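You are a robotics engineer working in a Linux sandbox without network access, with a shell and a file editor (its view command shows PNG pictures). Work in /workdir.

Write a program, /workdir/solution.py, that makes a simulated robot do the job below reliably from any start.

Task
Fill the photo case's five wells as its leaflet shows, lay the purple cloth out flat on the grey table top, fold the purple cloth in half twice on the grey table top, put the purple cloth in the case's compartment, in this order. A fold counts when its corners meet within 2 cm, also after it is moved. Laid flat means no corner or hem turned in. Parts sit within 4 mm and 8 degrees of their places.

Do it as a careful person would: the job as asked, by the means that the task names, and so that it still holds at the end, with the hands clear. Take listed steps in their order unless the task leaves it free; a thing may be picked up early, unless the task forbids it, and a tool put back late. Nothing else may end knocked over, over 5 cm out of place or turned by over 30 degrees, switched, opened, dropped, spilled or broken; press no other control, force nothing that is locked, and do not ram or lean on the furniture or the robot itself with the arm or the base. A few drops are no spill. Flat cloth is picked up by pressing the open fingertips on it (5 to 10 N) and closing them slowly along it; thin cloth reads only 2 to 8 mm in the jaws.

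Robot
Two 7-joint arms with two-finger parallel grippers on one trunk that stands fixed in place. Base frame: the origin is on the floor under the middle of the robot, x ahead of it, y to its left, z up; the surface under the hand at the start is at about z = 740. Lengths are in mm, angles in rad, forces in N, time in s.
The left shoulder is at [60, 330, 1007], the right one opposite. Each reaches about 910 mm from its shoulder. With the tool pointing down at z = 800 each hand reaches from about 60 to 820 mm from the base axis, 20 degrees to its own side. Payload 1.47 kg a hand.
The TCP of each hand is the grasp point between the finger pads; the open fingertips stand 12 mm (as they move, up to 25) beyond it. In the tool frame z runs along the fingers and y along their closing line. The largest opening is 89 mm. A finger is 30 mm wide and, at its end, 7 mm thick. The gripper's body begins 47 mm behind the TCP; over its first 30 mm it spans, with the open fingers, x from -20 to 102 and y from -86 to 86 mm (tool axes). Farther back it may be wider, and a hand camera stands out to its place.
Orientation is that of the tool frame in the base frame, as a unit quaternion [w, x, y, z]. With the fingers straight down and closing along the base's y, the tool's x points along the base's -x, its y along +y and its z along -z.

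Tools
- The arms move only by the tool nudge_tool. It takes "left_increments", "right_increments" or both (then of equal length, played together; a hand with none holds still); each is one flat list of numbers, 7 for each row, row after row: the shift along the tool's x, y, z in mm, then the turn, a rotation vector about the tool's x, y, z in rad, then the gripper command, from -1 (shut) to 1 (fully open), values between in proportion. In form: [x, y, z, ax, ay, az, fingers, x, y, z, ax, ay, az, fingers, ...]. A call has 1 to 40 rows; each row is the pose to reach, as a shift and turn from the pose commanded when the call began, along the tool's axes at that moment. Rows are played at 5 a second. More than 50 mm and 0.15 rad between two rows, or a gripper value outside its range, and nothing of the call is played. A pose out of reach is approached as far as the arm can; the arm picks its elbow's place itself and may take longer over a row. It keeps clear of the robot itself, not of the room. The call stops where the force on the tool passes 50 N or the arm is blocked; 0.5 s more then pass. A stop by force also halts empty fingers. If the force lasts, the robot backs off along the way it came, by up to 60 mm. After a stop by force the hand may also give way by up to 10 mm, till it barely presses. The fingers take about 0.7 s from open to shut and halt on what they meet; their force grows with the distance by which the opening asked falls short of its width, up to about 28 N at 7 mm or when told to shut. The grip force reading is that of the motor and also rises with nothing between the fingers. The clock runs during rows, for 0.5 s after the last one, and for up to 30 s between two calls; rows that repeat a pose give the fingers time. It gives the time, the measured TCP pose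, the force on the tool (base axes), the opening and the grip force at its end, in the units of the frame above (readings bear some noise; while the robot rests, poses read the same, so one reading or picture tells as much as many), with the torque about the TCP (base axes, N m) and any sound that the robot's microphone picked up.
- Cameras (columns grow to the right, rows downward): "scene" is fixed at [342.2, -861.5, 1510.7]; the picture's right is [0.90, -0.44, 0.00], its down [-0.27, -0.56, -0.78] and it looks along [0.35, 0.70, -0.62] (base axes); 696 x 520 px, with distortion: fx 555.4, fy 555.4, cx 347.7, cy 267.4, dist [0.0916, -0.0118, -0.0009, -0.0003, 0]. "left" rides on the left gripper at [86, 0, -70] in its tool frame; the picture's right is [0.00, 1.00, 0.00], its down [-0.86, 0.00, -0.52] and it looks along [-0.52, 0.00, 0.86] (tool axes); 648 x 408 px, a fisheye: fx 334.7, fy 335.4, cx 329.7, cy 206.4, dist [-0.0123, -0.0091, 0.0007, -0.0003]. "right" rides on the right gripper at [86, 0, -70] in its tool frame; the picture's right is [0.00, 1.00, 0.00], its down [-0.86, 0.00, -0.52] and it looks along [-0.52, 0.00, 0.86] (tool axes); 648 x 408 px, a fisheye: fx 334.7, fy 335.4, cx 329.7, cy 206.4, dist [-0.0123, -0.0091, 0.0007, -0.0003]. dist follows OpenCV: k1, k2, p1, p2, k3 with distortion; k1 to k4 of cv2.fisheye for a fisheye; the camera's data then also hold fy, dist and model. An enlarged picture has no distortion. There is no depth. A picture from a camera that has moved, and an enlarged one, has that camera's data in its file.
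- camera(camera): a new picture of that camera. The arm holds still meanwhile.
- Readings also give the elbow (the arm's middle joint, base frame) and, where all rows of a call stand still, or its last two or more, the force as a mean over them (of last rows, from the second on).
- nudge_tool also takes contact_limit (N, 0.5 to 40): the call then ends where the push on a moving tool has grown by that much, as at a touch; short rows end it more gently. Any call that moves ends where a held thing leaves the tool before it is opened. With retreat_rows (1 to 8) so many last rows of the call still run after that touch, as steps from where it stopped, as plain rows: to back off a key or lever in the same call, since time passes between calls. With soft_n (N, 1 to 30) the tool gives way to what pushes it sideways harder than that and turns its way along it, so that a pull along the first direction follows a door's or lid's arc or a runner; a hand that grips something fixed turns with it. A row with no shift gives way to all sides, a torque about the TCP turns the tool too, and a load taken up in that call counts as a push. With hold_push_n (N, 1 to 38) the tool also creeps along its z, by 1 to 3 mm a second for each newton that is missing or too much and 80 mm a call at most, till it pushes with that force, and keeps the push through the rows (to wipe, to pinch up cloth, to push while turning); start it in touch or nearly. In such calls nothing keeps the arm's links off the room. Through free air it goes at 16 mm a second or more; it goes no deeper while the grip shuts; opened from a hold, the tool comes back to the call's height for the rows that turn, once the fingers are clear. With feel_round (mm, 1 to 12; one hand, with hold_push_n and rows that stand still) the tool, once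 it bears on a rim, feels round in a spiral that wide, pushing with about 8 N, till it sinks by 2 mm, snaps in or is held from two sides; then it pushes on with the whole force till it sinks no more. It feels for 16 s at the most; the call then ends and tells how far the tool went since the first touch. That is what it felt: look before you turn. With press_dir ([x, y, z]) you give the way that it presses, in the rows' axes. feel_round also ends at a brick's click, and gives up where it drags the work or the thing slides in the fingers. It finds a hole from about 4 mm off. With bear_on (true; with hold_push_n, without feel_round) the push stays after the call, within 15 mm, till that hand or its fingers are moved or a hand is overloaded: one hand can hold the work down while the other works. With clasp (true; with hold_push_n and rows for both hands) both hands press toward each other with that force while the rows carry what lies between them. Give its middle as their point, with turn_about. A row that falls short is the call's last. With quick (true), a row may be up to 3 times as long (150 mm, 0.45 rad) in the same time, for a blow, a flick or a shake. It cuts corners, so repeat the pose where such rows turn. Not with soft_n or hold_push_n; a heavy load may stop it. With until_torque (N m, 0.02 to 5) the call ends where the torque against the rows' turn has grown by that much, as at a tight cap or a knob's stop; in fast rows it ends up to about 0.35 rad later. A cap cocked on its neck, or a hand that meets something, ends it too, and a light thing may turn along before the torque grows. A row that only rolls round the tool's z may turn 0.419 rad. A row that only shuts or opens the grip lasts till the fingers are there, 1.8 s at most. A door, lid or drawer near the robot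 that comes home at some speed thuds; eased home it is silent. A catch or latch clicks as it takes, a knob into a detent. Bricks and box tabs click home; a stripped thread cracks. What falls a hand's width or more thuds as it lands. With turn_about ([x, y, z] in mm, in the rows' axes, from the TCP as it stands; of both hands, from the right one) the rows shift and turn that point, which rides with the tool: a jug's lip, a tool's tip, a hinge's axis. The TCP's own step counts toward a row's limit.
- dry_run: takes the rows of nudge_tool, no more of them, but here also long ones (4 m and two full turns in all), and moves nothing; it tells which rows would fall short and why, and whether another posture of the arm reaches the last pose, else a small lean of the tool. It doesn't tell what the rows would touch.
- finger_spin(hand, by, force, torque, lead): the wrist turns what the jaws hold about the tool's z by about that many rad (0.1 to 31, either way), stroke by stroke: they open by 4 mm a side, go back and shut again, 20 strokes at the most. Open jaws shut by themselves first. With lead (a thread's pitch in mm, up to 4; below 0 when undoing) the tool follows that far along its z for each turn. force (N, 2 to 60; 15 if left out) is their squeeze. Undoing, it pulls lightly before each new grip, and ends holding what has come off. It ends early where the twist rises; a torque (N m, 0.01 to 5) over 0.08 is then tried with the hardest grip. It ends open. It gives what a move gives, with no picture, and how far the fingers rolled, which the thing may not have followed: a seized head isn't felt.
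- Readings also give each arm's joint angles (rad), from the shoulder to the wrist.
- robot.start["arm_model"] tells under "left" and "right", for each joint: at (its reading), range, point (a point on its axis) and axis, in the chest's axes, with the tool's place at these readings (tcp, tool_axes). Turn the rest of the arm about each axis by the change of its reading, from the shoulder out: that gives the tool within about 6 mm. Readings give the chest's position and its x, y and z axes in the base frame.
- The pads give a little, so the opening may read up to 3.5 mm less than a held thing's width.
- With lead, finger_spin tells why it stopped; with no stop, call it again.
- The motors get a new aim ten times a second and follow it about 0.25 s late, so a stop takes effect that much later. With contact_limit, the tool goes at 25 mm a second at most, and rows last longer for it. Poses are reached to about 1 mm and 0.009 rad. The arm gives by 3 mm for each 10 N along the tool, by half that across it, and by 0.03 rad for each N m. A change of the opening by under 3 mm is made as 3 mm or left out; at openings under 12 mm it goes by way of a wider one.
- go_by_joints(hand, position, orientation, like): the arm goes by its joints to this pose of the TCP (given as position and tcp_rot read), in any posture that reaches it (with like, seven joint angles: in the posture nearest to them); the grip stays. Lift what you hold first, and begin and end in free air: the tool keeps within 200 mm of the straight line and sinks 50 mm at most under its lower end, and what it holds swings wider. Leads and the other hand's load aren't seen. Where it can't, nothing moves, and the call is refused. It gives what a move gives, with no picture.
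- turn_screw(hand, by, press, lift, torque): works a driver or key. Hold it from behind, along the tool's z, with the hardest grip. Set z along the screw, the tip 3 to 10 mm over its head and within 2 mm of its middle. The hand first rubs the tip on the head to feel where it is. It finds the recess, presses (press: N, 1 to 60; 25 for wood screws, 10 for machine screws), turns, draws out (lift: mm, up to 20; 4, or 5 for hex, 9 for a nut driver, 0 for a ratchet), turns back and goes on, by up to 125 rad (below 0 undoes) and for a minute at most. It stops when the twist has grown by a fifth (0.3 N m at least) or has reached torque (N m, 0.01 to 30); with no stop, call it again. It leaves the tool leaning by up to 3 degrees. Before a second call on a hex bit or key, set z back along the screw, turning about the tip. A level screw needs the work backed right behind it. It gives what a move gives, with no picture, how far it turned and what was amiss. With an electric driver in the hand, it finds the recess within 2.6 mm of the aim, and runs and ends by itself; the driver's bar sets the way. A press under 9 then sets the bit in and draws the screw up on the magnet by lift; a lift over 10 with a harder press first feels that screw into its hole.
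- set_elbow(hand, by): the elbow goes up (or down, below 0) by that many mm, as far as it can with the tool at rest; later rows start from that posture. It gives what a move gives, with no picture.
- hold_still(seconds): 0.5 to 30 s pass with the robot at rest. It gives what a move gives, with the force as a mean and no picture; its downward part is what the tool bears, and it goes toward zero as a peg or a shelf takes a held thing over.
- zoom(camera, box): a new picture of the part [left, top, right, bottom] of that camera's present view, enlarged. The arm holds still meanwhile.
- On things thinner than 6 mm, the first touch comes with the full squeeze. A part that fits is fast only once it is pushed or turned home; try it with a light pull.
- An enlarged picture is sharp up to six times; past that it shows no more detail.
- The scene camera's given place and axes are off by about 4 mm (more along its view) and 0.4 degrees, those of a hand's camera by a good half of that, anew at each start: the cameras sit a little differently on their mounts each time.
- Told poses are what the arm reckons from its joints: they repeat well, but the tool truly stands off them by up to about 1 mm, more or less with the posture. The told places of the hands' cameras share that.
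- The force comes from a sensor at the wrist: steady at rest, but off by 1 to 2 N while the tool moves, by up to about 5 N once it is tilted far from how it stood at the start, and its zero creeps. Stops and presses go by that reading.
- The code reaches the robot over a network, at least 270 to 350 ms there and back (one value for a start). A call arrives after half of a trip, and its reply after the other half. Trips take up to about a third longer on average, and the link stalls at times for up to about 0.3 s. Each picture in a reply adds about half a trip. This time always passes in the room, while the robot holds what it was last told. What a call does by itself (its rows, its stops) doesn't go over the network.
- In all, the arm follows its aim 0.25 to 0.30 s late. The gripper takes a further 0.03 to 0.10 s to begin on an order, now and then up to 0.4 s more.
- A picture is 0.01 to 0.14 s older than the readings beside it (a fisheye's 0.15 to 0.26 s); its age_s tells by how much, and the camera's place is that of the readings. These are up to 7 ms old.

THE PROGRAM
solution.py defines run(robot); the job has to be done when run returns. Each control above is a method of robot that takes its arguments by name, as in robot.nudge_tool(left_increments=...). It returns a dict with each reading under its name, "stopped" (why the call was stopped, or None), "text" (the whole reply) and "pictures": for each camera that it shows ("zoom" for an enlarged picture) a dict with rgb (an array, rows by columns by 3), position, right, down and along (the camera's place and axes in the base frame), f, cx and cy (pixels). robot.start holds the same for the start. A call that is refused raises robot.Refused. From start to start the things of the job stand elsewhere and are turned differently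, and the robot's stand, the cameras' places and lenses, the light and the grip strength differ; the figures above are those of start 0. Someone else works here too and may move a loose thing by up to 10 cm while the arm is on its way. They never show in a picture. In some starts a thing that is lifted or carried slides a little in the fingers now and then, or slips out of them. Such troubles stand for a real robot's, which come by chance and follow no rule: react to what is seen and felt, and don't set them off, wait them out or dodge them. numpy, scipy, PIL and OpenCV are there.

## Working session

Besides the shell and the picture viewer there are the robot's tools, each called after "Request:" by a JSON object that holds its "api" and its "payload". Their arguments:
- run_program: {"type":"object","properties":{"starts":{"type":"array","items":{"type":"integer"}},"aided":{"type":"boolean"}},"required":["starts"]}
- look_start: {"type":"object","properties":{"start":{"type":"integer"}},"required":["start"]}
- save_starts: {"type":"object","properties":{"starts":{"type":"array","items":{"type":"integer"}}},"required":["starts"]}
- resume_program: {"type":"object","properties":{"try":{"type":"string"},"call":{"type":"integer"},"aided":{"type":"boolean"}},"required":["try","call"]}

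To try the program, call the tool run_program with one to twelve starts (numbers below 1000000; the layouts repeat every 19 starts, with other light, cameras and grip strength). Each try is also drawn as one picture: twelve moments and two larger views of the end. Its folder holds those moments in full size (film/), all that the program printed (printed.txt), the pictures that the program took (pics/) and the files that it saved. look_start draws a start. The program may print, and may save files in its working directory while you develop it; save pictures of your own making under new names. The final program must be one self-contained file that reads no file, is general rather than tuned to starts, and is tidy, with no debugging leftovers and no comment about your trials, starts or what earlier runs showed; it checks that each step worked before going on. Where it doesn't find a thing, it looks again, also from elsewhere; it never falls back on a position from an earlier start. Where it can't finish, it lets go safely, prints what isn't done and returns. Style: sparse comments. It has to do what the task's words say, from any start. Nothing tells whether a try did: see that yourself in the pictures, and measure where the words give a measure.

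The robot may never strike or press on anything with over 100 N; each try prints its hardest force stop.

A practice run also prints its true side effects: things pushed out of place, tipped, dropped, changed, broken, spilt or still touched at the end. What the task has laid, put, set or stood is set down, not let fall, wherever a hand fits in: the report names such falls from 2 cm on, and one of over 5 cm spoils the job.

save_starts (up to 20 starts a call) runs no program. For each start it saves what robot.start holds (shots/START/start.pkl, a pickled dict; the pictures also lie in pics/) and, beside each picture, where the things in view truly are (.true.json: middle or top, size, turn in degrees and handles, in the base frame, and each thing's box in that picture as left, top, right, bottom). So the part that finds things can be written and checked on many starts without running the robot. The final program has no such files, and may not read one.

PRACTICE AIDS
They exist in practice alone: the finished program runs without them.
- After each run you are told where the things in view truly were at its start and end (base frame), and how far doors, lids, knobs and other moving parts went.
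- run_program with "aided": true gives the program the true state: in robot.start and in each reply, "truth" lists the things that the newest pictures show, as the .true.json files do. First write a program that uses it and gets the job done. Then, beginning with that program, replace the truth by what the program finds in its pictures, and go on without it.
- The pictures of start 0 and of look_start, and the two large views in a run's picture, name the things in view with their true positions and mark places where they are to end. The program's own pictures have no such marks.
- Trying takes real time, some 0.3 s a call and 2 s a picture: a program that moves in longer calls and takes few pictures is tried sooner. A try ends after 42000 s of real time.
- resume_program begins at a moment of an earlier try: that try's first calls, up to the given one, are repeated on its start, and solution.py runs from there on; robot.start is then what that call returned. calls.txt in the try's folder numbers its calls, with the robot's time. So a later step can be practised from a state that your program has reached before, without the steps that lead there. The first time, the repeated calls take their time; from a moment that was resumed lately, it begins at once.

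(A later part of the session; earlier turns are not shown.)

```bash
cd /workdir && cat src/cloth.py
```

```text
# ---------------------------------------------------------------- handling the cloth

PINCH_FORCE = 8.0
THICK_RIDGE = 3.0
SLANT = 40
SURVEY_PITCH = 26
STROKED_DIAGONAL = 498.0
LOOP_PULL = 30.0
LOOP_STAGES = [(0, 0, 40, 12), (70, 0, 40, 12), (45, 30, 40, 20), (45, 30, 40, 26)]


def holds_cloth(hand):
    return 0.6 < hand.width < 22


def above(route, height, opening=None):
    return {hand: [(poses[0][0] + height * UP, poses[0][1], opening)] for hand, poses in route.items()}


def anywhere(centres, _):
    return excess(np.linalg.norm(centres - [480, 150], axis=-1), 150)


class Folder:
    def __init__(self, robot, room):
        self.robot, self.room, self.planner = robot, room, Planner(robot, room)
        self.chance = np.random.default_rng(0)
        self.ahead = 0.0
        self.last_held, self.doubled, self.low_nose = [], False, False

    # ---- looking

    def survey(self, z=TABLE_Z + 2, yaw=180):
        robot, room = self.robot, self.room
        for _ in range(5):
            hand, aim = robot.left if room.cloth[1] > 0 else robot.right, at(room.cloth, TABLE_Z)
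            robot.rearrange({hand: (*hand.vantage(aim, 500, yaw, -SURVEY_PITCH, SURVEY_PITCH), MAX_OPENING)})
            wide = robot.look(hand)
            heap = find_heap([wide], room.table)
            if heap is None:
                room.survey()
                continue
            room.cloth = (heap.min(0) + heap.max(0)) / 2
            if norm(room.cloth - aim[:2]) < 80:
                radius = np.abs(at(heap - room.cloth, 0) @ wide.axes[:, :2]).max() + 35
                shape = Silhouette(robot.zoom(hand, at(room.cloth, TABLE_Z), radius), room.cloth, z)
                if shape.share < 0.03:
                    continue
                say("survey", shape.centre, shape.share * 100, [(t.corner.round().tolist(), round(t.flaw, 1)) for t in shape.tips], [round(length_of(e)) for e in shape.edges])
                Spy.me.cloth()
                room.check_case(wide)
                return shape
        raise GiveUp("the cloth was not found")

    def calibrate(self, shape):
        """Learn how the left camera sits, from a second picture of the flat cloth with the hand turned round."""
        hand, first = self.robot.left, shape.view
        other = self.survey(yaw=20)
        slides = turn([0, 1, 0], -SURVEY_PITCH)[:, :2]
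        shift = slides @ np.linalg.lstsq(((first.tool[1] - other.view.tool[1]) @ slides)[:2], other.centre - shape.centre, rcond=None)[0]
        say("  left mount", shift)
        if norm(shift) < 9:
            hand.mount[:3] += shift
            other.view.remount(hand.mount)
        return Silhouette(other.view, other.centre, other.z)

    # ---- moving

    def approach(self, goals, shape):
        """Bring the hands over the cloth; with a shape, True only if it still lies so."""
        robot, first = self.robot, next(iter(goals))
        for hand in goals:
            robot.untangle(hand)
        return robot.rearrange(goals) and (shape is None or shape.matches(robot.look(first), first.pos))

    def touch(self, grasp, route, shape, hands=None):
        """Set the fingertips, or only those of some hands, on the cloth at the route's start."""
        if self.approach({hand: path[0] for hand, path in above(route, HOVER, grasp.opening).items()}, shape):
            if self.lower({hand: route[hand] for hand in hands or route}):
                return True
            self.release(grasp.hands, grasp.opening)
        return False

    def lower(self, route):
        self.robot.follow(above(route, -2), speed=25, settle=0, contact_limit=5)
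        return all(hand.pos[2] < poses[0][0][2] + 18 for hand, poses in route.items())

    def gather(self, hands, opening):
        """Press the open fingertips on the cloth and close them along it."""
        for _ in range(3):
            openings = [opening] * 3 + [*np.arange(opening - 8, 14, -8), 0, 0]
            if self.robot.play({hand: [(hand.pos, hand.rot, width) for width in openings] for hand in hands}, hold_push_n=PINCH_FORCE):
                return
            opening = min(hand.width for hand in hands)

    def pinch(self, grasp, route, shape=None):
        """Pinch the cloth up and try the hold."""
        if self.touch(grasp, route, shape):
            self.gather(route, grasp.opening)
            say("  pinched", [hand.width for hand in route])
            Spy.me.cloth()
            if all(map(holds_cloth, route)) and self.robot.follow(above(route, 18), speed=90) and all(map(holds_cloth, route)):
                say("  lifted", [hand.width for hand in route])
                return True
            self.unpinch(route, grasp.opening)
        return False

    def clamp(self, hand, tip, opening):
        """Shut the fingers without pressing, their tips staying at that height."""
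        self.robot.play({hand: [(tip - tip_length(max(width, 16)) * hand.rot[:, 2], hand.rot, width)
                                for width in [*np.arange(opening - 12, 18, -12), 16, 0, 0]]})

    def pinch_doubled(self, grasp, route, shape):
        """Raise the crease and draw it outward: both layers then rise in a loop between the open fingers at the other edge."""
        robot, (edge, crease), (tip, _, _) = self.robot, grasp.hands, grasp.start[0]
        if not self.touch(grasp, route, shape, [crease]):
            return False
        self.gather([crease], grasp.opening)
        say("  crease", crease.width)
        if holds_cloth(crease):
            outward, fingers, start = unit(at(grasp.start[1][0] - tip, 0)), edge.rot[:, 2], crease.pos
            tip = route[edge][0][0] + tip_length(grasp.opening) * fingers
            if getattr(self, "seed", 0):  # dev
                self.lower({edge: route[edge]}); robot.play({edge: [(edge.pos, edge.rot, w) for w in (48, 48, 48, 40, 32, self.seed, self.seed)]}, hold_push_n=PINCH_FORCE)  # dev
            for lift, pull, opening, height in LOOP_STAGES:
                robot.follow({crease: [(start + lift * UP + pull * outward, None, None)],
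                              edge: [(tip + height * UP + pull * outward - tip_length(opening) * fingers, None, opening)]}, speed=60, settle=0)
                say("  LOOP", lift and robot.zoom(edge, tip + 26 * UP + pull * outward, 75) and Spy.me.n)
            self.clamp(edge, tip + height * UP + pull * outward, opening)
            say("  pinched", [hand.width for hand in route], robot.zoom(edge, tip + 26 * UP + pull * outward, 75) and Spy.me.n)
            if all(map(holds_cloth, route)):
                return True
            self.release([edge], 40)
        self.unpinch({crease: route[crease]}, grasp.opening, True)
        return False

    def unpinch(self, route, opening, smooth=False):
        self.robot.follow(above(route, 3), speed=25, settle=0, contact_limit=5)
        if smooth:
            self.robot.play({hand: [(hand.pos, hand.rot, width) for width in opening * ramp(np.arange(10), 3, 8)] for hand in route},
                            hold_push_n=PINCH_FORCE)
        self.release(list(route), opening)

    def scoop(self, grasp, route, shape):
        """Slip the lower of the slanted fingers under the raised crease and shut the upper one on it."""
        robot = self.robot

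        def poses(lead, back=0):
            return {hand: [(position + (grasp.opening - 4) / 2 * upper_side(rot) + at(lead * heading(grasp.ahead), 0) - back * rot[:, 2],
                            rot, grasp.opening)] for hand, ((position, rot, _), *_) in route.items()}

        if self.approach({hand: path[0] for hand, path in poses(6, HOVER).items()}, shape):
            robot.follow(poses(6), speed=25, settle=0, contact_limit=5)
            if all(hand.pos[2] < path[0][0][2] + 8 for hand, path in poses(6).items()):
                robot.follow(poses(0), speed=25, settle=0)
                robot.grip(route, 16, rows=4, settle=0)
                robot.grip(route, 0, settle=2)
                say("  scooped", [hand.width for hand in route])
                if all(map(holds_cloth, route)):
                    return True
            self.release(grasp.hands, grasp.opening)
        return False

    def nip(self, grasp, route, shape):
        """Pin the cloth with one finger just behind its crease, and turn the crease up with the other."""
        (hand, ((position, rot, _), *_)), = route.items()
        outward = at(heading(grasp.ahead), 0) / 2
        if self.touch(grasp, {hand: [(position + (grasp.opening - 4) * outward, rot, None)]}, shape):
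            self.robot.play({hand: [(hand.pos - (grasp.opening - max(width, 4)) * outward, hand.rot, width)
                                    for width in [grasp.opening] * 4 + [*np.arange(grasp.opening - 6, 14, -6), 0, 0]]}, hold_push_n=4)
            say("  nipped", hand.width, self.robot.zoom(hand, hand.fingertips(), 60) and Spy.me.n)
            Spy.me.cloth()
            if holds_cloth(hand):
                return True
            self.release([hand], grasp.opening)
        return False

    def release(self, hands, opening):
        robot = self.robot
        robot.grip(hands, opening, rows=2, settle=0)
        robot.follow({hand: [(hand.pos - 25 * hand.rot[:, 2] + height * UP, None, None) for height in (0, HOVER - 25)]
                      for hand in hands}, speed=120, settle=0)
        for hand in hands:
            self.shed(hand)

    def shed(self, hand):
        """If the cloth clings to an open finger, rub it off on the table."""
        robot = self.robot
        for force in (6, 9, 12):
            if not clings(robot.look(hand, bare=True), hand):
                return
            say("  snag", hand.side)
            robot.move(hand, rot=tool_axes(hand.yaw()), opening=14)
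            robot.move(hand, at(hand.pos, TABLE_Z + 20), speed=25, contact_limit=4)
            robot.grip([hand], 75, rows=6, hold_push_n=force)
            robot.move(hand, hand.pos + 90 * UP, speed=120)

    def carry(self, route, first, last):
        arrived = self.robot.follow({hand: poses[first:last] for hand, poses in route.items()}, speed=150)
        say("  w", [hand.width for hand in route])
        Spy.me.cloth()
        return all(holds_cloth(hand) and (arrived or norm(hand.pos - poses[last - 1][0]) < 25) for hand, poses in route.items())

    def lay(self, route, first, opening):
        """Follow the route to its end on the table and let go."""
        if all(map(holds_cloth, route)) and self.carry(route, first, -1):
            self.robot.follow({hand: poses[-1:] for hand, poses in route.items()}, speed=25, contact_limit=6)
            self.last_held = [(hand.fingertips()[:2], hand.width > THICK_RIDGE) for hand in route]
            self.release(list(route), opening)
        else:
            self.put_down()

    def way_down(self, hands, sheet, lure=anywhere):
        """A route that lays the cloth which those hands hold now, or None."""
        tips = [hand.fingertips() for hand in hands]
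        line = bearing(tips[0] - tips[1]) if len(hands) == 2 else hands[0].yaw()
        grasps = []
        for ahead in [self.ahead] if len(hands) == 2 else line + np.arange(0, 360, 90):
            flips = [90 * round(wrap(hand.yaw() - ahead) / 90) for hand in hands]
            grasps.append((0, Grasp(ahead, 30, hands, [(tip, ahead) for tip in tips], flips)))

        def frames(grasp, end, goal):
            return sheet.carry(grasp, grasp.middle, grasp.ahead, end, goal, sheet.span - 8) + sheet.lay(grasp, end, goal)

        way = self.planner.best_way(grasps, sheet, lure, frames, holding=True)
        if way:
            self.room.cloth = way[1] - sheet.hang / 2 * heading(way[2])
        return way and way[3]

    def put_down(self):
        """Lay the cloth on the table with one hand, if any still holds it."""
        robot = self.robot
        hand, idle = sorted(robot.hands, key=holds_cloth, reverse=True)
        robot.grip([idle] if holds_cloth(hand) else robot.hands, 50)
        lift = [(at(hand.pos, max(hand.pos[2], TABLE_Z + 200)), None, None)]
        robot.follow({hand: 2 * lift, idle: [(at(idle.pos, max(idle.pos[2], TABLE_Z + 200)), None, None), idle.rest()]})
        if holds_cloth(hand):
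            route = self.way_down([hand], Sheet(0, 380, 0, 12))
            if route and self.carry(route, 0, -1):
                robot.follow({hand: route[hand][-1:]}, speed=25, contact_limit=6)
            elif holds_cloth(hand):
                robot.move(hand, at(hand.pos, TABLE_Z + 45), speed=25, contact_limit=4)
            self.last_held = []
            self.release([hand], 44)

    # ---- laying it flat

    def corner_spot(self, tip, side, inset):
        """Where to pinch a tip across the edge before it (0) or after it (1), and the direction to close in."""
        along = tip.sides[side]
        inward = left_of(along) * (1 if side else -1)
        reach = 30 if tip.notch else np.clip(8 + (inset + 25) / np.tan(np.radians(tip.angle + 0.1)), 20, 60)
        return tip.corner + reach * along + inset * inward, bearing(-inward)

    def hems(self, shape, inset):
        """Pairs of pinches (place, closing direction) that may hold one hem, each with a doubt that is near 0 for a whole, plain one."""
        frills = np.maximum(shape.bends(6), 0)
        for pair in permutations(shape.tips, 2):
            first, second = pair
            length = norm(first.corner - second.corner)
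            again = [thick for tip in pair for xy, thick in self.last_held if norm(tip.xy - xy) < 60]
            doubt = 0.3 * len(again) + 0.8 * sum(again) + 1.5 * (len(again) > 1)
            shortness = (CLOTH_SIDE - 10 - length) / (55 - 30 * ramp(shape.share, 0.7, 0.85))
            spots = [self.corner_spot(first, 1, inset), self.corner_spot(second, 0, inset)]
            yield (doubt + max((length - CLOTH_SIDE - 8) / 10, shortness, 0) + 0.35 * (first.flaw + second.flaw)
                   + min(shape.bulge(*pair) / 12, 5) + 1.8 * sum(shape.roughness(xy) for xy, _ in spots)), spots
            if shape.share < 0.3 and not (first.notch or second.notch):
                # In a heap the folds make smooth outlines, and a gathered hem a frilly one.
                arc = shape.between(*pair)
                yield (doubt + 3.5 - frills[arc].mean() / 6 + abs(2 * len(arc) - 0.58 * CLOTH_SIDE) / 70 + (first.angle + second.angle) / 100
                       + shape.bulge(*pair) / 80), [(tip.inside, facing([first.xy, second.xy])) for tip in pair]

    def spread(self, shape, whim, over, inset):
        """Take the two tips likeliest to be the ends of a hem, pull them taut and draw the cloth over the table, if `over` on its other face."""
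        robot, grasps, sure = self.robot, [], set()
        for doubt, spots in self.hems(shape, inset):
            if norm(spots[0][0] - spots[1][0]) > 80 and min(shape.depth(xy) for xy, _ in spots) > 6:
                ways = self.planner.grasps(bearing(spots[1][0] - spots[0][0]) - 90 + 180 * over, 50,
                                           [(xy, closing + 180 * over) for xy, closing in spots])
                sure.update(ways if doubt < 1.0 and shape.share > 0.75 else [])
                cost = 3 * doubt + whim * self.chance.random()
                grasps += [(cost, grasp) for grasp in ways]
        brink = self.room.table.centre[0] - self.room.table.half[0]
        sheet = Sheet(CLOTH_SIDE - 42, 328 - inset, 90, 18, SLANT if over else -SLANT, brink)

        def lure(centres, goal):
            return anywhere(centres, goal) + 1.5 * (goal != 0)

        def frames(grasp, end, goal):
            middle, span = grasp.middle + (60 if over else -60) * heading(grasp.ahead), grasp.span - 6
            return [grasp.start, grasp.frame(middle, grasp.ahead, 140, span),
                    *sheet.carry(grasp, middle, grasp.ahead, end, goal, span), *sheet.lay(grasp, end, goal)]

        way = self.planner.best_way(sorted(grasps, key=lambda item: item[0])[:120], sheet, lure, frames)
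        if way is None:
            return False
        say("  neat", "OVER" if over else "same" if inset < 30 else "deep", way[2], [c for c, g in grasps if g is way[0]], min(c for c, g in grasps))
        grasp, end, self.ahead, route = way
        if not self.pinch(grasp, route):
            return True
        self.room.cloth = end - sheet.hang / 2 * heading(self.ahead)
        if self.carry(route, 1, -4) and grasp not in sure:
            apart = at(heading(self.ahead + 90), 0) * (470 - grasp.span) / 2
            robot.follow({hand: [(hand.pos + side * apart, None, None)] for hand, side in zip(grasp.hands, grasp.sides)},
                         speed=20, settle=0, contact_limit=3)
            span = norm(robot.left.fingertips() - robot.right.fingertips()) - 4
            say("  span", span, [hand.width for hand in route])
            Spy.me.cloth()
            if all(map(holds_cloth, route)):
                better = self.way_down(grasp.hands, Sheet(span, sheet.hang - 65 * ramp(span - sheet.span, 40, 130), 90, 18, sheet.slant, brink), lure)
                if better or span < sheet.span:
                    self.lay(better, 0, 50) if better else self.put_down()
                    return True
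        self.lay(route, -4, 50)
        return True

    def draw_out(self, shape):
        """Take the cloth anywhere with one hand and lay it where there is room."""
        spots = lattice(shape.centre - 200, shape.centre + 200, 20).reshape(-1, 2)
        for xy in self.chance.permutation(spots[shape.depth(spots) > 25]):
            ahead = self.chance.uniform(0, 360)
            for grasp in self.planner.grasps(ahead, 44, [(xy, ahead)]):
                steered = self.planner.steer(grasp, [grasp.start, grasp.frame(xy, ahead, 300)])
                if steered:
                    if self.pinch(grasp, steered[1]):
                        self.carry(steered[1], 1, 2)
                        self.put_down()
                    return
        raise GiveUp("the cloth cannot be reached")

    def is_flat(self, shape):
        return shape.share > 0.965 and shape.is_oblong((326, 350), (326, 350), 7, 11) and self.room.case.gap(shape.outline).min() > -3

    def flatten(self, shape, rounds=24):
        """Lay the cloth anew until it is flat. Pinches well inside a doubled edge take its top layer alone."""
        best, stale, over = 0.0, 0, False
        for _ in range(rounds):
            best, stale = (shape.share, 0) if shape.share > best + 0.04 else (best, stale + 1)
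            inset = 45 if self.doubled or stale == 2 and shape.share < 0.7 else 18
            if (stale >= 4 and shape.share < 0.7 or self.doubled and shape.share < 0.35
                    or not (self.spread(shape, stale, over, inset) or self.spread(shape, stale, not over, inset))):
                self.draw_out(shape)
                best = 0.0
            shape, self.doubled = self.survey(), False
            if self.is_flat(shape):
                return shape
            over = shape.share > 0.85 and stale % 6 == 5
        raise GiveUp("the cloth would not lie flat")

    def stroke(self, first, last, closings, opening, swing=0):
        """The easiest grasp and route by which one hand goes from one point on the cloth to another, or None."""
        ways = [(*steered, grasp) for closing in closings for grasp in self.planner.grasps(closing, opening, [(first, closing)])
                if (steered := self.planner.steer(grasp, [grasp.start, grasp.frame(last, closing + swing, self.room.ground(last) - TABLE_Z)]))]
        return min(ways, key=lambda way: way[0])[:0:-1] if ways else None

    def stretch(self, shape, ends, length, inset, force):
        """Press on the cloth near two points of its outline and slide them that far apart; False if the arms cannot."""
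        along = unit(ends[1] - ends[0])
        ways = [(*steered, grasp) for closing in (bearing(along), bearing(along) + 90)
                for grasp in self.planner.grasps(bearing(along) - 90, 20, [(ends[0] + inset * along, closing), (ends[1] - inset * along, closing)])
                if (steered := self.planner.steer(grasp, [grasp.start]))]
        if ways:
            _, route, grasp = min(ways, key=lambda way: way[0])
            if self.touch(grasp, route, shape):
                stroke = at(along, 0) * (length - length_of(ends)) / 2
                self.robot.play({hand: [(hand.pos + side * share * stroke, hand.rot, 20) for share in ramp(np.arange(10), 1, 8)]
                                 for hand, side in zip(grasp.hands, grasp.sides)}, hold_push_n=force)
                Spy.me.cloth()
                self.release(grasp.hands, 20)
        return bool(ways)

    def square_up(self, shape):
        """Where the weave is askew, stroke the cloth outward along its shorter diagonal; True if that was tried."""
        short, long = sorted((shape.edges[::2, 0], shape.edges[1::2, 0]), key=length_of)
        say("  diagonals", length_of(short), length_of(long))
        return length_of(long) - length_of(short) > 7 and self.stretch(shape, short, STROKED_DIAGONAL, 45, PINCH_FORCE)

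    def smooth_strip(self, shape):
        return self.stretch(shape, [shape.edge_facing(self.ahead + side).mean(0) for side in (90, -90)], CLOTH_SIDE + 6, 32, 5)

    # ---- folding

    def turning(self, centres, ahead):
        """For each free wall's inward heading: the degrees that cloth at those places must turn on its way in."""
        way = self.room.compartment().centre - centres
        course = np.degrees(np.arctan2(way[..., 1], way[..., 0]))
        return {entry: np.abs(wrap(course - ahead)) + np.abs(wrap(entry - course))
                for entry in self.room.case.yaw + np.array([90, 180, 270])}

    def lure_strip(self, centres, goal):
        left, right = (np.linalg.norm(centres - hand.shoulder[:2], axis=-1) for hand in self.robot.hands)
        turning = np.min([list(self.turning(centres, goal + side).values()) for side in (90, -90)], axis=(0, 1))
        in_line = ramp(abs(wrap(2 * goal + 56)), 70, 30)
        return 2 * in_line + excess(right - 630, 70) + excess(340 - left, 40) + excess(turning, 120)

    def lure_packet(self, centres, goal):
        right = np.linalg.norm(centres - self.robot.right.shoulder[:2], axis=-1)
        turning = np.min(list(self.turning(centres, goal).values()), axis=0)
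        return excess(turning, 30) + excess(right - 600, 200) + excess(62 - self.room.case.gap(centres + 88 * heading(goal)), 8)

    def middles(self, shape, insets):
        """Spots on the middles of opposite long edges, the edge that trailed last coming first."""
        pairs = [sorted(pair, key=lambda edge: edge.mean(0) @ heading(self.ahead)) for pair in zip(shape.edges[:2], shape.edges[2:])]
        return [[shape.inside(edge, inset) for edge, inset in zip(pair, insets)] for pair in pairs if length_of(pair[0]) > 250]

    def abreast(self, spots, opening):
        return [grasp for ahead in bearing(spots[0] - spots[1]) + np.array([90, -90])
                for grasp in self.planner.grasps(ahead, opening, [(xy, ahead) for xy in spots])]

    def across_strip(self, spots):
        """Grasps on the open edge and the crease; the hand at the open edge has its camera on the outside."""
        grasps = [grasp for grasp in self.abreast(spots, 48) if heading(grasp.start[0][1]) @ (spots[1] - spots[0]) > 0]
        for grasp in grasps:
            grasp.staggers, grasp.pitch_play = [(HOVER, 0), (35, 0), (10, 40), (10, 70)], 6
        return grasps

    def halve(self, shape, grasps, sheet, lure, pinch, pull=0, fit=None):
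        """Lift the cloth by two middles, so that its halves hang together, and lay it down; False if the arms cannot."""
        def frames(grasp, end, goal):
            middle, span = grasp.middle + pull * unit(grasp.start[1][0][:2] - grasp.middle), sheet.span - 2
            return [grasp.start, grasp.frame(middle, grasp.ahead, sheet.top, min(grasp.span, span)),
                    *sheet.carry(grasp, middle, grasp.ahead, end, goal, span), *sheet.lay(grasp, end, goal)]

        way = self.planner.best_way([(0, grasp) for grasp in grasps], sheet, lure, frames, fit=fit)
        if way and pinch(way[0], way[3], shape):
            _, end, self.ahead, route = way
            self.room.cloth, self.doubled = end - sheet.hang / 2 * heading(self.ahead), True
            self.lay(route, 1, 32)
        return bool(way)

    def fold(self, shape):
        @cache
        def foldable(x, y, goal):
            return all(any(self.planner.steer(grasp, [grasp.start]) for grasp in self.across_strip([x, y] - np.outer([132, 12], heading(goal + error))))
                       for error in (-5, 5))

        grasps = [grasp for spots in self.middles(shape, (22, 22)) for grasp in self.abreast(spots, 46)]
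        span = min([CLOTH_SIDE - 46] + [grasp.span for grasp in grasps])
        return self.halve(shape, grasps, Sheet(span, 157, 90, 12, SLANT), self.lure_strip, self.pinch, fit=foldable)

    def fold_again(self, shape):
        grasps = [grasp for spots in self.middles(shape, (24, 20)) for grasp in self.across_strip(spots)]
        sheet = Sheet(min([150] + [grasp.span for grasp in grasps]), 146, 70, 12, SLANT, tug=100)
        return self.halve(shape, grasps, sheet, self.lure_packet, self.pinch_doubled, LOOP_PULL)

    def by_the_nose(self, shape, low):
        crease = shape.edge_facing(self.ahead)
        inset, slant = (21, 8) if low else (10, SLANT if self.room.case.gap(crease.mean(0)) > 90 else 32)
        return self.planner.grasps(facing(crease), 40, [(shape.inside(crease, inset), facing(crease))], slant)

    def is_strip(self, shape):
        return shape.is_oblong((150, 180), (320, 358), 10, 22)

    def is_packet(self, shape):
        return shape.is_oblong((145, 184), (145, 184), 10, 22)

    # ---- putting it in the case

    def ways_in(self, grasp, centre):
        """Frames that draw the folded cloth low over a wall of the compartment, or else lift it in, with their costs."""
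        room = self.room
        goal, hanging = room.compartment().centre, Sheet(0, 150, 30, 22, SLANT)
        s = np.linspace(0.1, 1, 10)
        for entry, turning in self.turning(centre, grasp.ahead).items():
            # Dragged cloth follows like a trailer with its axle behind the middle.
            first, last = centre - 45 * heading(grasp.ahead), goal - 45 * heading(entry)
            pull = norm(last - first) / 3
            curve = BPoly(np.array([first, first + pull * heading(grasp.ahead), last - pull * heading(entry), last])[:, None], [0, 1])
            course = unit(curve(s, 1))
            track, tips = curve(s) + 45 * course, curve(s) + (41 + norm(grasp.middle - centre)) * course
            heights = np.minimum(np.interp(np.linalg.norm(tips - tips[-1], axis=1), (0, 60, 170), (22, 58, 70)), 15 + 220 * s)
            yield (excess(turning, 45) + excess(80 - room.foam().gap(track).min(), 10),
                   [grasp.frame(xy, bearing(way), height, 0, SLANT) for xy, way, height in zip(tips, course, heights)])
            yield (5 + turning / 200, [grasp.frame(centre, grasp.ahead, 200),
                                       *hanging.carry(grasp, centre, grasp.ahead, tips[-1], entry, 0), *hanging.lay(grasp, tips[-1], entry)])

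    def settle_in(self, shape):
        """Press on the folded cloth in the compartment and slide it square into the middle."""
        goal = self.room.compartment()
        swing = np.mean([wrap(4 * (goal.yaw - facing(edge))) / 4 for edge in shape.edges])
        spot = shape.centre + 25 * unit(goal.centre - shape.centre)
        end = goal.centre + (turn(UP, swing) @ at(spot - shape.centre, 0))[:2]
        way = self.stroke(spot, end, goal.yaw + np.array([0, 45, 90, 135]), 60, swing)
        say("  settle", end - spot, swing, bool(way))
        if way and self.touch(*way, None):
            hand = way[0].hands[0]
            self.robot.play({hand: [(hand.pos + share * at(end - spot, 0), turn(UP, share * swing) @ hand.rot, 60)
                                    for share in ramp(np.arange(14), 3, 12)]}, hold_push_n=6)
            self.release([hand], 60)
        return bool(way)

    def stow(self, shape):
        room = self.room
        self.robot.rearrange({})
        room.look_for_case()
        if room.compartment().gap(shape.centre) < 0:
            return self.settle_in(shape)
        ways = []
        for grasp in self.by_the_nose(shape, self.low_nose):
            for cost, frames in self.ways_in(grasp, shape.centre):
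                steered = self.planner.steer(grasp, [grasp.start] + frames)
                if steered:
                    ways.append((cost + steered[0] + 0.5 * (grasp.hands[0] is self.robot.left), grasp, steered[1]))
        if not ways:
            return False
        cost, grasp, route = min(ways, key=lambda way: way[0])
        say("  stow", cost, grasp.hands[0].side, round(grasp.ahead), [p[0].round().tolist() for p in route[grasp.hands[0]][::5]], [round(angle_between(p[1][:, 2], -UP)) for p in route[grasp.hands[0]]])
        if (self.nip if self.low_nose else self.scoop)(grasp, route, shape):
            room.cloth = room.compartment().centre
            self.lay(route, 1, 32)
        else:
            self.low_nose = not self.low_nose
        return True

    def is_stowed(self, shape):
        self.robot.rearrange({})
        self.room.look_for_case()
        say("  inside", self.room.compartment().gap(shape.outline).max())
        return self.room.compartment().gap(shape.outline).max() < 3 and self.is_packet(shape)
```

```bash
cd /workdir && cat src/clothsee.py src/clothplan.py src/main.py
```

```text
# ---------------------------------------------------------------- seeing the cloth

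CLOTH_SIDE = 340.0


def fit_line(points):
    middle = points.mean(0)
    return middle, np.linalg.svd(points - middle, full_matrices=False)[2][0]


def crossing(first, second):
    steps = np.linalg.lstsq(np.array([first[1], -second[1]]).T, second[0] - first[0], rcond=None)[0]
    return first[0] + steps[0] * first[1]


class Tip:
    """A bend in the cloth's outline, outward or as a notch; `flaw` is near 0 for a crisp corner."""

    def __init__(self, outline, index, notch):
        self.index, self.notch = index, notch
        around = np.take(outline, np.arange(index - 35, index + 36), axis=0, mode="wrap")
        lines = fit_line(around[:26]), fit_line(around[-26:])
        self.sides = [line[1] * np.sign(line[1] @ (line[0] - outline[index])) for line in lines]
        self.angle = angle_between(*self.sides)
        self.xy = around[27 + np.argmin(around[27:44] @ sum(self.sides))]
        self.inside = around[35] + 22 * unit(around.mean(0) - around[35])
        self.blunt = min(norm(crossing(*lines) - self.xy), 40.0)
        self.corner = crossing(*lines) if self.blunt < 12 else self.xy
        self.flaw = min(max(self.blunt - 4, 0) / 10 + max(abs(self.angle - 90) - 6, 0) / 15 + 4 * notch, 4)


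class Silhouette:
    """The cloth as seen from above, on the plane at height z; its outline runs counter-clockwise in 2 mm steps."""

    def __init__(self, view, middle, z):
        grid = lattice(middle - 340, middle + 340, 1)
        self.view, self.low, self.z = view, grid[0, 0], z
        purple = np.uint8(likeness(view.tone(at(grid, z)), "sheen") > 0.7)
        self.mask = np.uint8(ndimage.binary_fill_holes(largest_blob(cv2.morphologyEx(purple, cv2.MORPH_CLOSE, disc(3)))))
        self.share = self.mask.sum() / CLOTH_SIDE ** 2
        if self.share < 0.03:
            return
        self.centre = grid[self.mask > 0].mean(0)
        self.depths = cv2.distanceTransform(self.mask, cv2.DIST_L2, 5) - cv2.distanceTransform(1 - self.mask, cv2.DIST_L2, 5)
        contour = max(cv2.findContours(self.mask, cv2.RETR_EXTERNAL, cv2.CHAIN_APPROX_NONE)[0], key=len)
        contour = ndimage.gaussian_filter1d(contour[:, 0] + self.low, 1.0, axis=0, mode="wrap")
        length = np.r_[0, np.cumsum(np.linalg.norm(np.diff(contour, axis=0), axis=1))]
        self.outline = np.stack([np.interp(np.arange(length[-1], 0, -2.0), length, column) for column in contour.T], -1)
        bend = self.bends(20)
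        self.tips = [Tip(self.outline, i, sign < 0) for sign in (1, -1)
                     for i in np.flatnonzero((sign * bend == ndimage.maximum_filter1d(sign * bend, 41, mode="wrap")) & (sign * bend > 35))]

    def bends(self, steps):
        """The degrees by which the outline turns left at each of its points, between chords of that many steps."""
        back, ahead = self.outline - np.roll(self.outline, steps, 0), np.roll(self.outline, -steps, 0) - self.outline
        return np.degrees(np.arctan2(dot(left_of(back.T).T, ahead), dot(back, ahead)))

    def between(self, first, second):
        return np.arange(first.index, first.index + (second.index - first.index) % len(self.outline)) % len(self.outline)

    def roughness(self, xy):
        """How much the shading varies on the cloth round that point: near 0 on a smooth sheet, 1 or more on a bunch."""
        grid = lattice(xy - 28, xy + 28, 1)
        slope = ndimage.gaussian_gradient_magnitude(np.nan_to_num(self.view.tone(at(grid, self.z))[..., 2]), 1.2)
        inside = self.depth(grid) > 5
        return 4 * ramp(slope[inside], 0.008, 0.048).sum() / (inside.sum() + 1)

    def depth(self, points):
        """How far inside the outline the points lie."""
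        column, row = np.moveaxis(np.clip(np.round(np.asarray(points)[..., :2] - self.low).astype(int), 0, 679), -1, 0)
        return self.depths[row, column]

    def bulge(self, first, second):
        """How far the outline strays from the straight line on its way from one tip to the other."""
        arc = self.outline[self.between(first, second)]
        return np.abs((first.corner - arc) @ left_of(unit(second.corner - first.corner))).max()

    @cached_property
    def edges(self):
        """Start and end of the four straight sides that fit the outline, counter-clockwise."""
        corners = cv2.boxPoints(cv2.minAreaRect(np.float32(self.outline))).astype(float)
        for _ in range(2):
            marks = np.linspace(corners, np.roll(corners, -1, 0), 31, axis=1)[:, 3:-3]
            lines = [fit_line(side) for side in self.outline[np.linalg.norm(marks[:, :, None] - self.outline, axis=3).argmin(2)]]
            corners = np.array([crossing(lines[k - 1], lines[k]) for k in range(4)])
        return np.stack([corners, np.roll(corners, -1, 0)], 1)

    def is_oblong(self, short, long, waves, blunt):
        """Whether the sides' lengths lie in these ranges, with the outline and the corners that near to them."""
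        lengths = np.sort([length_of(edge) for edge in self.edges])
        depths = self.depth(np.linspace(self.edges[:, 0], self.edges[:, 1], 31))
        say("  oblong", lengths, np.abs(depths[4:-4]).max(), depths.max(), depths.min())
        return (short[0] < lengths[0] and lengths[1] < short[1] and long[0] < lengths[2] and lengths[3] < long[1]
                and max(depths.max(), -depths[4:-4].min()) < waves and depths.min() > -blunt)

    def inside(self, edge, inset, share=0.5):
        """The point that far in from an edge, at that share of its length."""
        along, foot = unit(edge[1] - edge[0]), edge[0] + share * (edge[1] - edge[0])
        return foot + (inset - self.depth(foot + np.outer(range(-25, 26, 5), along)).mean()) * left_of(along)

    def edge_facing(self, ahead):
        return min(self.edges, key=lambda edge: abs(wrap(facing(edge) - ahead)))

    def matches(self, view, xy):
        """Whether the picture still shows this outline round that point."""
        grid = lattice(xy[:2] - 130, xy[:2] + 130, 3)
        tone, depth = view.tone(at(grid, self.z)), self.depth(grid)
        telling = np.isfinite(tone[..., 0]) & (np.abs(depth) > 8) & (np.abs(depth) < 22)
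        wrong = ((likeness(tone, "sheen") > 0.7) != (depth > 0)) & telling
        say("  match", wrong.sum(), telling.sum())
        return wrong.sum() <= 0.1 * telling.sum()


def clings(view, hand):
    """Whether cloth hides a good part of a finger pad."""
    pads = [hand.pos + skin([block + [[2], [-2]]], 4) @ hand.rot.T for block in finger_blocks(hand.width)[::4]]
    return any((likeness(view.tone(pad), "purple") > 0.7).mean() > 0.3 for pad in pads)


def length_of(edge):
    return norm(edge[1] - edge[0])


def facing(edge):
    return bearing(edge[1] - edge[0]) - 90


# ---------------------------------------------------------------- planning the cloth's ways

LEANS = np.array([(0, 90), *product((10, 20, 32, 45, 58), range(0, 360, 30))])
LEAN_AXES = np.array([turn(at(heading(way), 0), angle) @ tool_axes(0) for angle, way in LEANS])
BOTH_TIPS_LEVEL = (LEANS[:, 1] % 180 == 90) & (LEANS[:, 0] < 40)
HOVER = 70.0


def excess(value, scale):
    return (np.maximum(value, 0) / scale) ** 2


def pitch_of(rot, yaw):
    """The hand's lean within the plane of what it pinches; a change of it wrings the cloth."""
    return np.degrees(np.arcsin(rot[..., :2, 2] @ heading(yaw)))


class Grasp:
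    """One pinch, or two side by side, by which the cloth is drawn along the heading `ahead`."""

    def __init__(self, ahead, opening, hands, spots, flips, slant=0):
        self.ahead, self.opening, self.hands, self.flips = ahead, opening, hands, flips
        self.start = [(tip, closing + flip, slant * np.sign(flip)) for (tip, closing), flip in zip(spots, flips)]
        tips = np.array([tip[:2] for tip, _ in spots])
        self.middle, self.span = tips.mean(0), norm(tips[0] - tips[-1])
        self.sides = tuple(np.sign((tips - self.middle) @ heading(ahead + 90)))
        self.staggers, self.pitch_play = [], 20.0

    def frame(self, middle, ahead, height, span=0, slant=0):
        """Each hand's fingertip point, yaw and roll; with a slant the wrist leads and the fingertips trail."""
        return [(at(middle + side * span / 2 * heading(ahead + 90), TABLE_Z + height), ahead + flip, slant * np.sign(flip))
                for side, flip in zip(self.sides, self.flips)]


class Sheet:
    """Cloth that hangs by `hang` from pinches `span` apart and is laid by drawing it over the table, or up over its `brink`."""

    def __init__(self, span, hang, run_up, end_height, slant=0, brink=None, tug=0):
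        self.span, self.hang, self.run_up, self.end_height, self.slant, self.brink = span, hang, run_up, end_height, slant, brink
        self.tug, self.run, self.top, self.width = tug, hang + run_up + tug, hang + 18, max(span + 42, 170)

    def scraped(self, goal):
        return self.brink is not None and goal == 0

    def carry(self, grasp, middle, ahead, end, goal, span):
        swing, last = wrap(goal - ahead), np.array([self.brink + 70, end[1]]) if self.scraped(goal) else end - self.run * heading(goal)
        steps = np.linspace(0, 1, int(abs(swing) / 25) + 2)[1:]
        return [grasp.frame(middle + s * (last - middle), ahead + s * swing, self.top, span) for s in steps]

    def lay(self, grasp, end, goal):
        """The table's edge, or else a shallow glide, sweeps the lower hem backward instead of tucking it under."""
        if self.scraped(goal):
            first = [(end[0] - self.brink + 32, height, 4, 0) for height in (self.top, self.hang - 110)]
        else:
            first = [(self.run - 8, self.hang + 8, 4, 0), (self.hang - 15 + self.tug, self.hang - 18, 4, 0.3)]
        return [grasp.frame(end - back * heading(goal), goal, height, self.span - slack, share * self.slant)
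                for back, height, slack, share in (*first, (36 + 0.3 * self.tug, 36, 1, 1), (0, self.end_height, 0, 1))]


class Planner:
    def __init__(self, robot, room):
        self.robot, self.room = robot, room
        self.resting = {hand: Posture(hand, hand.rest()[0], tool_axes(180)).balls for hand in robot.hands}

    def grasps(self, ahead, opening, spots, slant=0):
        """Every way to give the spots (place, closing direction) to the hands."""
        spots = [(at(xy, self.room.ground(xy) + (7.5 if slant else 0)), closing) for xy, closing in spots]
        if max(self.room.table.gap(tip) for tip, _ in spots) > -8:
            return []
        return [Grasp(ahead, opening, hands, spots, flips, slant) for hands in permutations(self.robot.hands, len(spots))
                for flips in product((90, -90), repeat=len(spots))]

    def leans(self, hand, tip, yaw, roll, opening, before, pitch, play):
        """The cheapest postures that put the fingertips there and follow on from the one before, near that pitch if one is given."""
        rots = turn(UP, yaw) @ turn([1, 0, 0], roll) @ LEAN_AXES
        positions = tip + 14 * np.abs(rots[:, 2:, 0]) * UP - tip_length(opening) * rots[..., 2]
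        stack = Posture(hand, positions, rots)
        good, costs = stack.ease > 0, excess(LEANS[:, 0], 65) + excess(0.15 - stack.ease, 0.4)
        if tip[2] < TABLE_Z + 30:
            good &= hand.reaches(positions + HOVER * UP, rots) & (BOTH_TIPS_LEVEL | bool(before and roll))
            costs += LEANS[:, 0] / 40
        if pitch is not None:
            costs += ((pitch_of(rots, yaw) - pitch) / play) ** 2
        if before:
            good &= np.abs(stack.roll - before.roll) < 2.2
            costs += 2 * (1 - rots[..., 2] @ before.rot[:, 2])
        for k in sorted(np.flatnonzero(good), key=costs.__getitem__)[:24]:
            widths = (opening,) if before or roll else (opening, opening / 2, 0)
            if all(self.room.clearance(hand, positions[k] + 6 * UP, rots[k], width) > 4 for width in widths):
                yield costs[k], Posture(hand, positions[k], rots[k])

    def crossed(self, grasp, frame):
        first, second = (tip[:2] for tip, *_ in frame)
        return unit(first - second) @ left_of(unit(first + second)) * np.sign(grasp.hands[0].shoulder[1]) < -0.6

    def apart(self, grasp, pair, starting):
        """Whether the arms stay clear of each other in those postures and, near the table, on the way up from them."""
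        if len(pair) == 1:
            return all(ball_gap(pair[0][1].balls, balls) > 30 for hand, balls in self.resting.items() if hand not in grasp.hands)
        for rises in [(0, 0), (HOVER, HOVER)][:1 + (pair[0][1].position[2] < TABLE_Z + 60)] + grasp.staggers * starting:
            arms = [Posture(hand, posture.position + rise * UP, posture.rot).balls for hand, (_, posture), rise in zip(grasp.hands, pair, rises)]
            if ball_gap(*arms) < 4:
                return False
        return True

    def steer(self, grasp, frames, holding=False, pitches=None):
        """The cost of passing the frames and each hand's poses on the way, or None."""
        total, route = 0.0, {hand: [] for hand in grasp.hands}
        postures = [Posture(hand, hand.pos, hand.rot) if holding else None for hand in grasp.hands]
        kept = pitches or [pitch_of(hand.rot, hand.yaw()) if holding else None for hand in grasp.hands]
        for frame in frames:
            if len(frame) == 2 and self.crossed(grasp, frame):
                return None
            for breadth in (1, 16):
                choices = [list(islice(self.leans(hand, *aim, 10 if aim[2] else 30 if before else grasp.opening, before, pitch, grasp.pitch_play), breadth))
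                           for hand, aim, before, pitch in zip(grasp.hands, frame, postures, kept)]
                ranked = sorted(product(*choices), key=lambda pair: sum(cost for cost, _ in pair))
                best = next((pair for pair in ranked if self.apart(grasp, pair, frame is grasp.start)), None)
                if best:
                    break
            else:
                return None
            total, postures = total + sum(cost for cost, _ in best), [posture for _, posture in best]
            for hand, posture in zip(grasp.hands, postures):
                route[hand].append((posture.position, posture.rot, None))
        needed = [[pitch_of(pose[1], aim[1]) for pose, aim in zip(poses, aims)] for poses, aims in zip(route.values(), zip(*frames))]
        if kept[0] is None and np.ptp(needed, axis=1).max() > 3:
            return self.steer(grasp, frames, pitches=[max(values, key=abs) * 0.9 for values in needed])
        return total, route

    def sites(self, sheet, grasp, lure):
        """For each heading, the best places for the pinches to end: (cost, middle, heading)."""
        room, found = self.room, []
        grid = lattice((230, -250), (860, 480), 5)[:, ::3].reshape(-1, 2)
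        for goal in range(0, 360, 15):
            ahead, across = heading(goal), heading(goal + 90)
            if sum(side * across @ unit(hand.shoulder[:2]) for hand, side in zip(grasp.hands, grasp.sides)) < -0.8:
                continue
            lying, swept = (Box((16 - back) / 2 * ahead, goal, back + 16, sheet.width)
                            for back in (sheet.hang + 16, sheet.run))
            ends = grid[room.table.gap(grid[:, None] + lying.corners()).max(1) < 12]
            spare = [np.min([thing.gap(ends[:, None] + box.outline(4)).min(1) for thing in room.furniture()]
                            + [box.gap(np.vstack([room.case.corners(), room.case.centre]) - ends[:, None]).min(1)], axis=0) for box in (lying, swept)]
            costs = (excess(room.table.gap(ends[:, None] + lying.corners()).max(1) + 22, 18)
                     + excess(32 - spare[0], 22) + excess(8 - spare[0], 4) + excess(15 - spare[1], 30)
                     + lure(ends + lying.centre, goal))
            if sheet.scraped(goal):
                starts, near = ends * [0, 1] + [sheet.brink - 32, 0], 170
                costs += excess(ends[:, 0] - sheet.brink - sheet.run, 100)
            else:
                starts, near = ends - sheet.run * ahead, 255
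                costs += excess(room.table.gap(starts) + 20, 70)
            for hand, side in zip(grasp.hands, grasp.sides):
                for middles, low, high, scale in ((ends, 255, 680, 70), (starts, near, 700 - 0.3 * sheet.top, 140)):
                    distance = np.linalg.norm(middles + side * sheet.span / 2 * across - hand.shoulder[:2], axis=1)
                    costs += excess(distance - high, scale) + excess(low - distance, 40)
            for _ in range(2 if len(ends) else 0):
                best = costs.argmin()
                found.append((costs[best], ends[best], goal))
                costs[np.linalg.norm(ends - ends[best], axis=1) < 45] = np.inf
        return [site for site in found if site[0] < 40]

    def best_way(self, grasps, sheet, lure, frames, holding=False, fit=None):
        """Of the grasps (cost, grasp) and all sites, the cheapest that the arms can do: (grasp, end, heading, route)."""
        sites, ranked = {}, []
        for cost, grasp in grasps:
            first = (0,) if holding else self.steer(grasp, [grasp.start])
            if first:
                key = frozenset(zip(grasp.hands, grasp.sides))
                if key not in sites:
                    sites[key] = self.sites(sheet, grasp, lure)
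                ranked += [(cost + first[0] + price + excess(abs(wrap(goal - grasp.ahead)), 90), grasp, end, goal)
                           for price, end, goal in sites[key]]
        best, solved = (np.inf, None), 0
        for cost, grasp, end, goal in sorted(ranked, key=lambda way: way[0])[:200]:
            if cost > best[0] or solved > 14:
                break
            steered = (fit is None or fit(*end, goal)) and self.steer(grasp, frames(grasp, end, goal), holding)
            if steered:
                best, solved = min(best, (cost + steered[0], (grasp, end, goal, steered[1])), key=lambda way: way[0]), solved + 1
        if best[1]:  # dev
            say("  way", best[0], [(h.side[0], t.round().tolist()[:2], round(y)) for h, (t, y, _) in zip(best[1][0].hands, best[1][0].start)], round(best[1][0].ahead), "->", best[1][1], best[1][2], [[round(pitch_of(p[1], bearing(p[1][:, 1]) - 90)) for p in r] for r in best[1][3].values()])
        return best[1]


# ---------------------------------------------------------------- the job

STEPS = ["fill the wells", "lay the cloth flat", "fold the cloth", "fold the cloth again", "put the cloth in the compartment"]
CLOTH_TRIES = 4


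class Job:
    def __init__(self, api):
        self.robot = Robot(api)
        self.room = Room(self.robot)
        self.packer, self.folder = Packer(self.robot, self.room), Folder(self.robot, self.room)
        self.done = 0

    def uncover_wells(self):
        robot, room = self.robot, self.room
        for yaw in (-70, -110, -70, -200, -290):
            robot.follow({robot.left: [robot.left.rest()]})
            if room.measure_wells(yaw):
                return
            if room.heap.gap(room.foam().outline()).min() < 0:
                self.folder.draw_out(self.folder.survey())
            robot.rearrange({})
            room.survey()
        raise GiveUp("the wells were not found")

    def lay_flat(self, shape):
        folder = self.folder
        if not folder.is_flat(shape):
            shape = folder.flatten(shape)
        if not self.robot.left.mount.any():
            shape = folder.calibrate(shape)
        if folder.square_up(shape):
            shape = folder.survey()
        return shape if folder.is_flat(shape) else folder.flatten(shape)

    def fold_and_stow(self, shape):
        """Go on from the flat cloth for as long as each step is seen to have worked, or to have changed nothing."""
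        folder = self.folder
        looks = {2: folder.is_flat, 3: folder.is_strip, 4: folder.is_packet, 5: folder.is_stowed}
        steps = {2: folder.fold, 3: folder.fold_again, 4: folder.stow}
        self.done = 2
        for _ in range(8):
            say("PHASE", STEPS[self.done])
            if not steps[self.done](shape):
                break
            height = TABLE_Z + 4.5 * self.done - 4
            shape = folder.survey(height)
            if self.done == 3 and shape.share > 0.35 and not folder.is_strip(shape) and folder.smooth_strip(shape):
                shape = folder.survey(height - 4.5)
            if looks[self.done + 1](shape):
                self.done += 1
            elif not looks[self.done](shape):
                break
            if self.done == len(STEPS):
                return shape
        self.done = 1
        return shape

    def work(self):
        robot, packer, folder = self.robot, self.packer, self.folder
        self.room.survey()
        self.uncover_wells()
        packer.fill(KINDS)
        self.done = 1
        say("PHASE", STEPS[self.done])
        packer.make_room()
        shape = self.fold_and_stow(self.lay_flat(folder.survey()))
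        for _ in range(CLOTH_TRIES - 1):
            if self.done < len(STEPS):
                say("PHASE again")
                shape = self.fold_and_stow(self.lay_flat(shape))
        if self.done < len(STEPS):
            raise GiveUp("the cloth would not fold neatly")
        say("PHASE check")
        robot.rearrange({})
        packer.fill(packer.unseated(KINDS))

    def withdraw(self):
        """Set down whatever is still held and take the hands clear."""
        robot = self.robot
        if any(map(holds_cloth, robot.hands)):
            self.folder.put_down()
        for hand in robot.hands:
            if hand.width > hand.opening + 3:
                robot.move(hand, at(hand.pos, TABLE_Z + 25), speed=25, contact_limit=3)
                robot.grip([hand], hand.width + 14, rows=3)
                robot.move(hand, hand.pos + 100 * UP, speed=120)
        robot.rearrange({})


def run(robot):
    robot = Spy(robot)  # dev
    job = Job(robot)
    try:
        job.work()
        print("Done: the wells are filled and the cloth lies folded in the compartment.")
    except (GiveUp, robot.Refused) as trouble:
        print(f"Stopped: {trouble}. Not done: {', '.join(STEPS[job.done:] or STEPS[:1])}.")
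        say("STOPPED", trouble)
    except Exception:  # dev
        say(__import__("traceback").format_exc())
    with suppress(GiveUp, robot.Refused):
        job.withdraw()
    say("END", job.done, Spy.me.state["t"])
```

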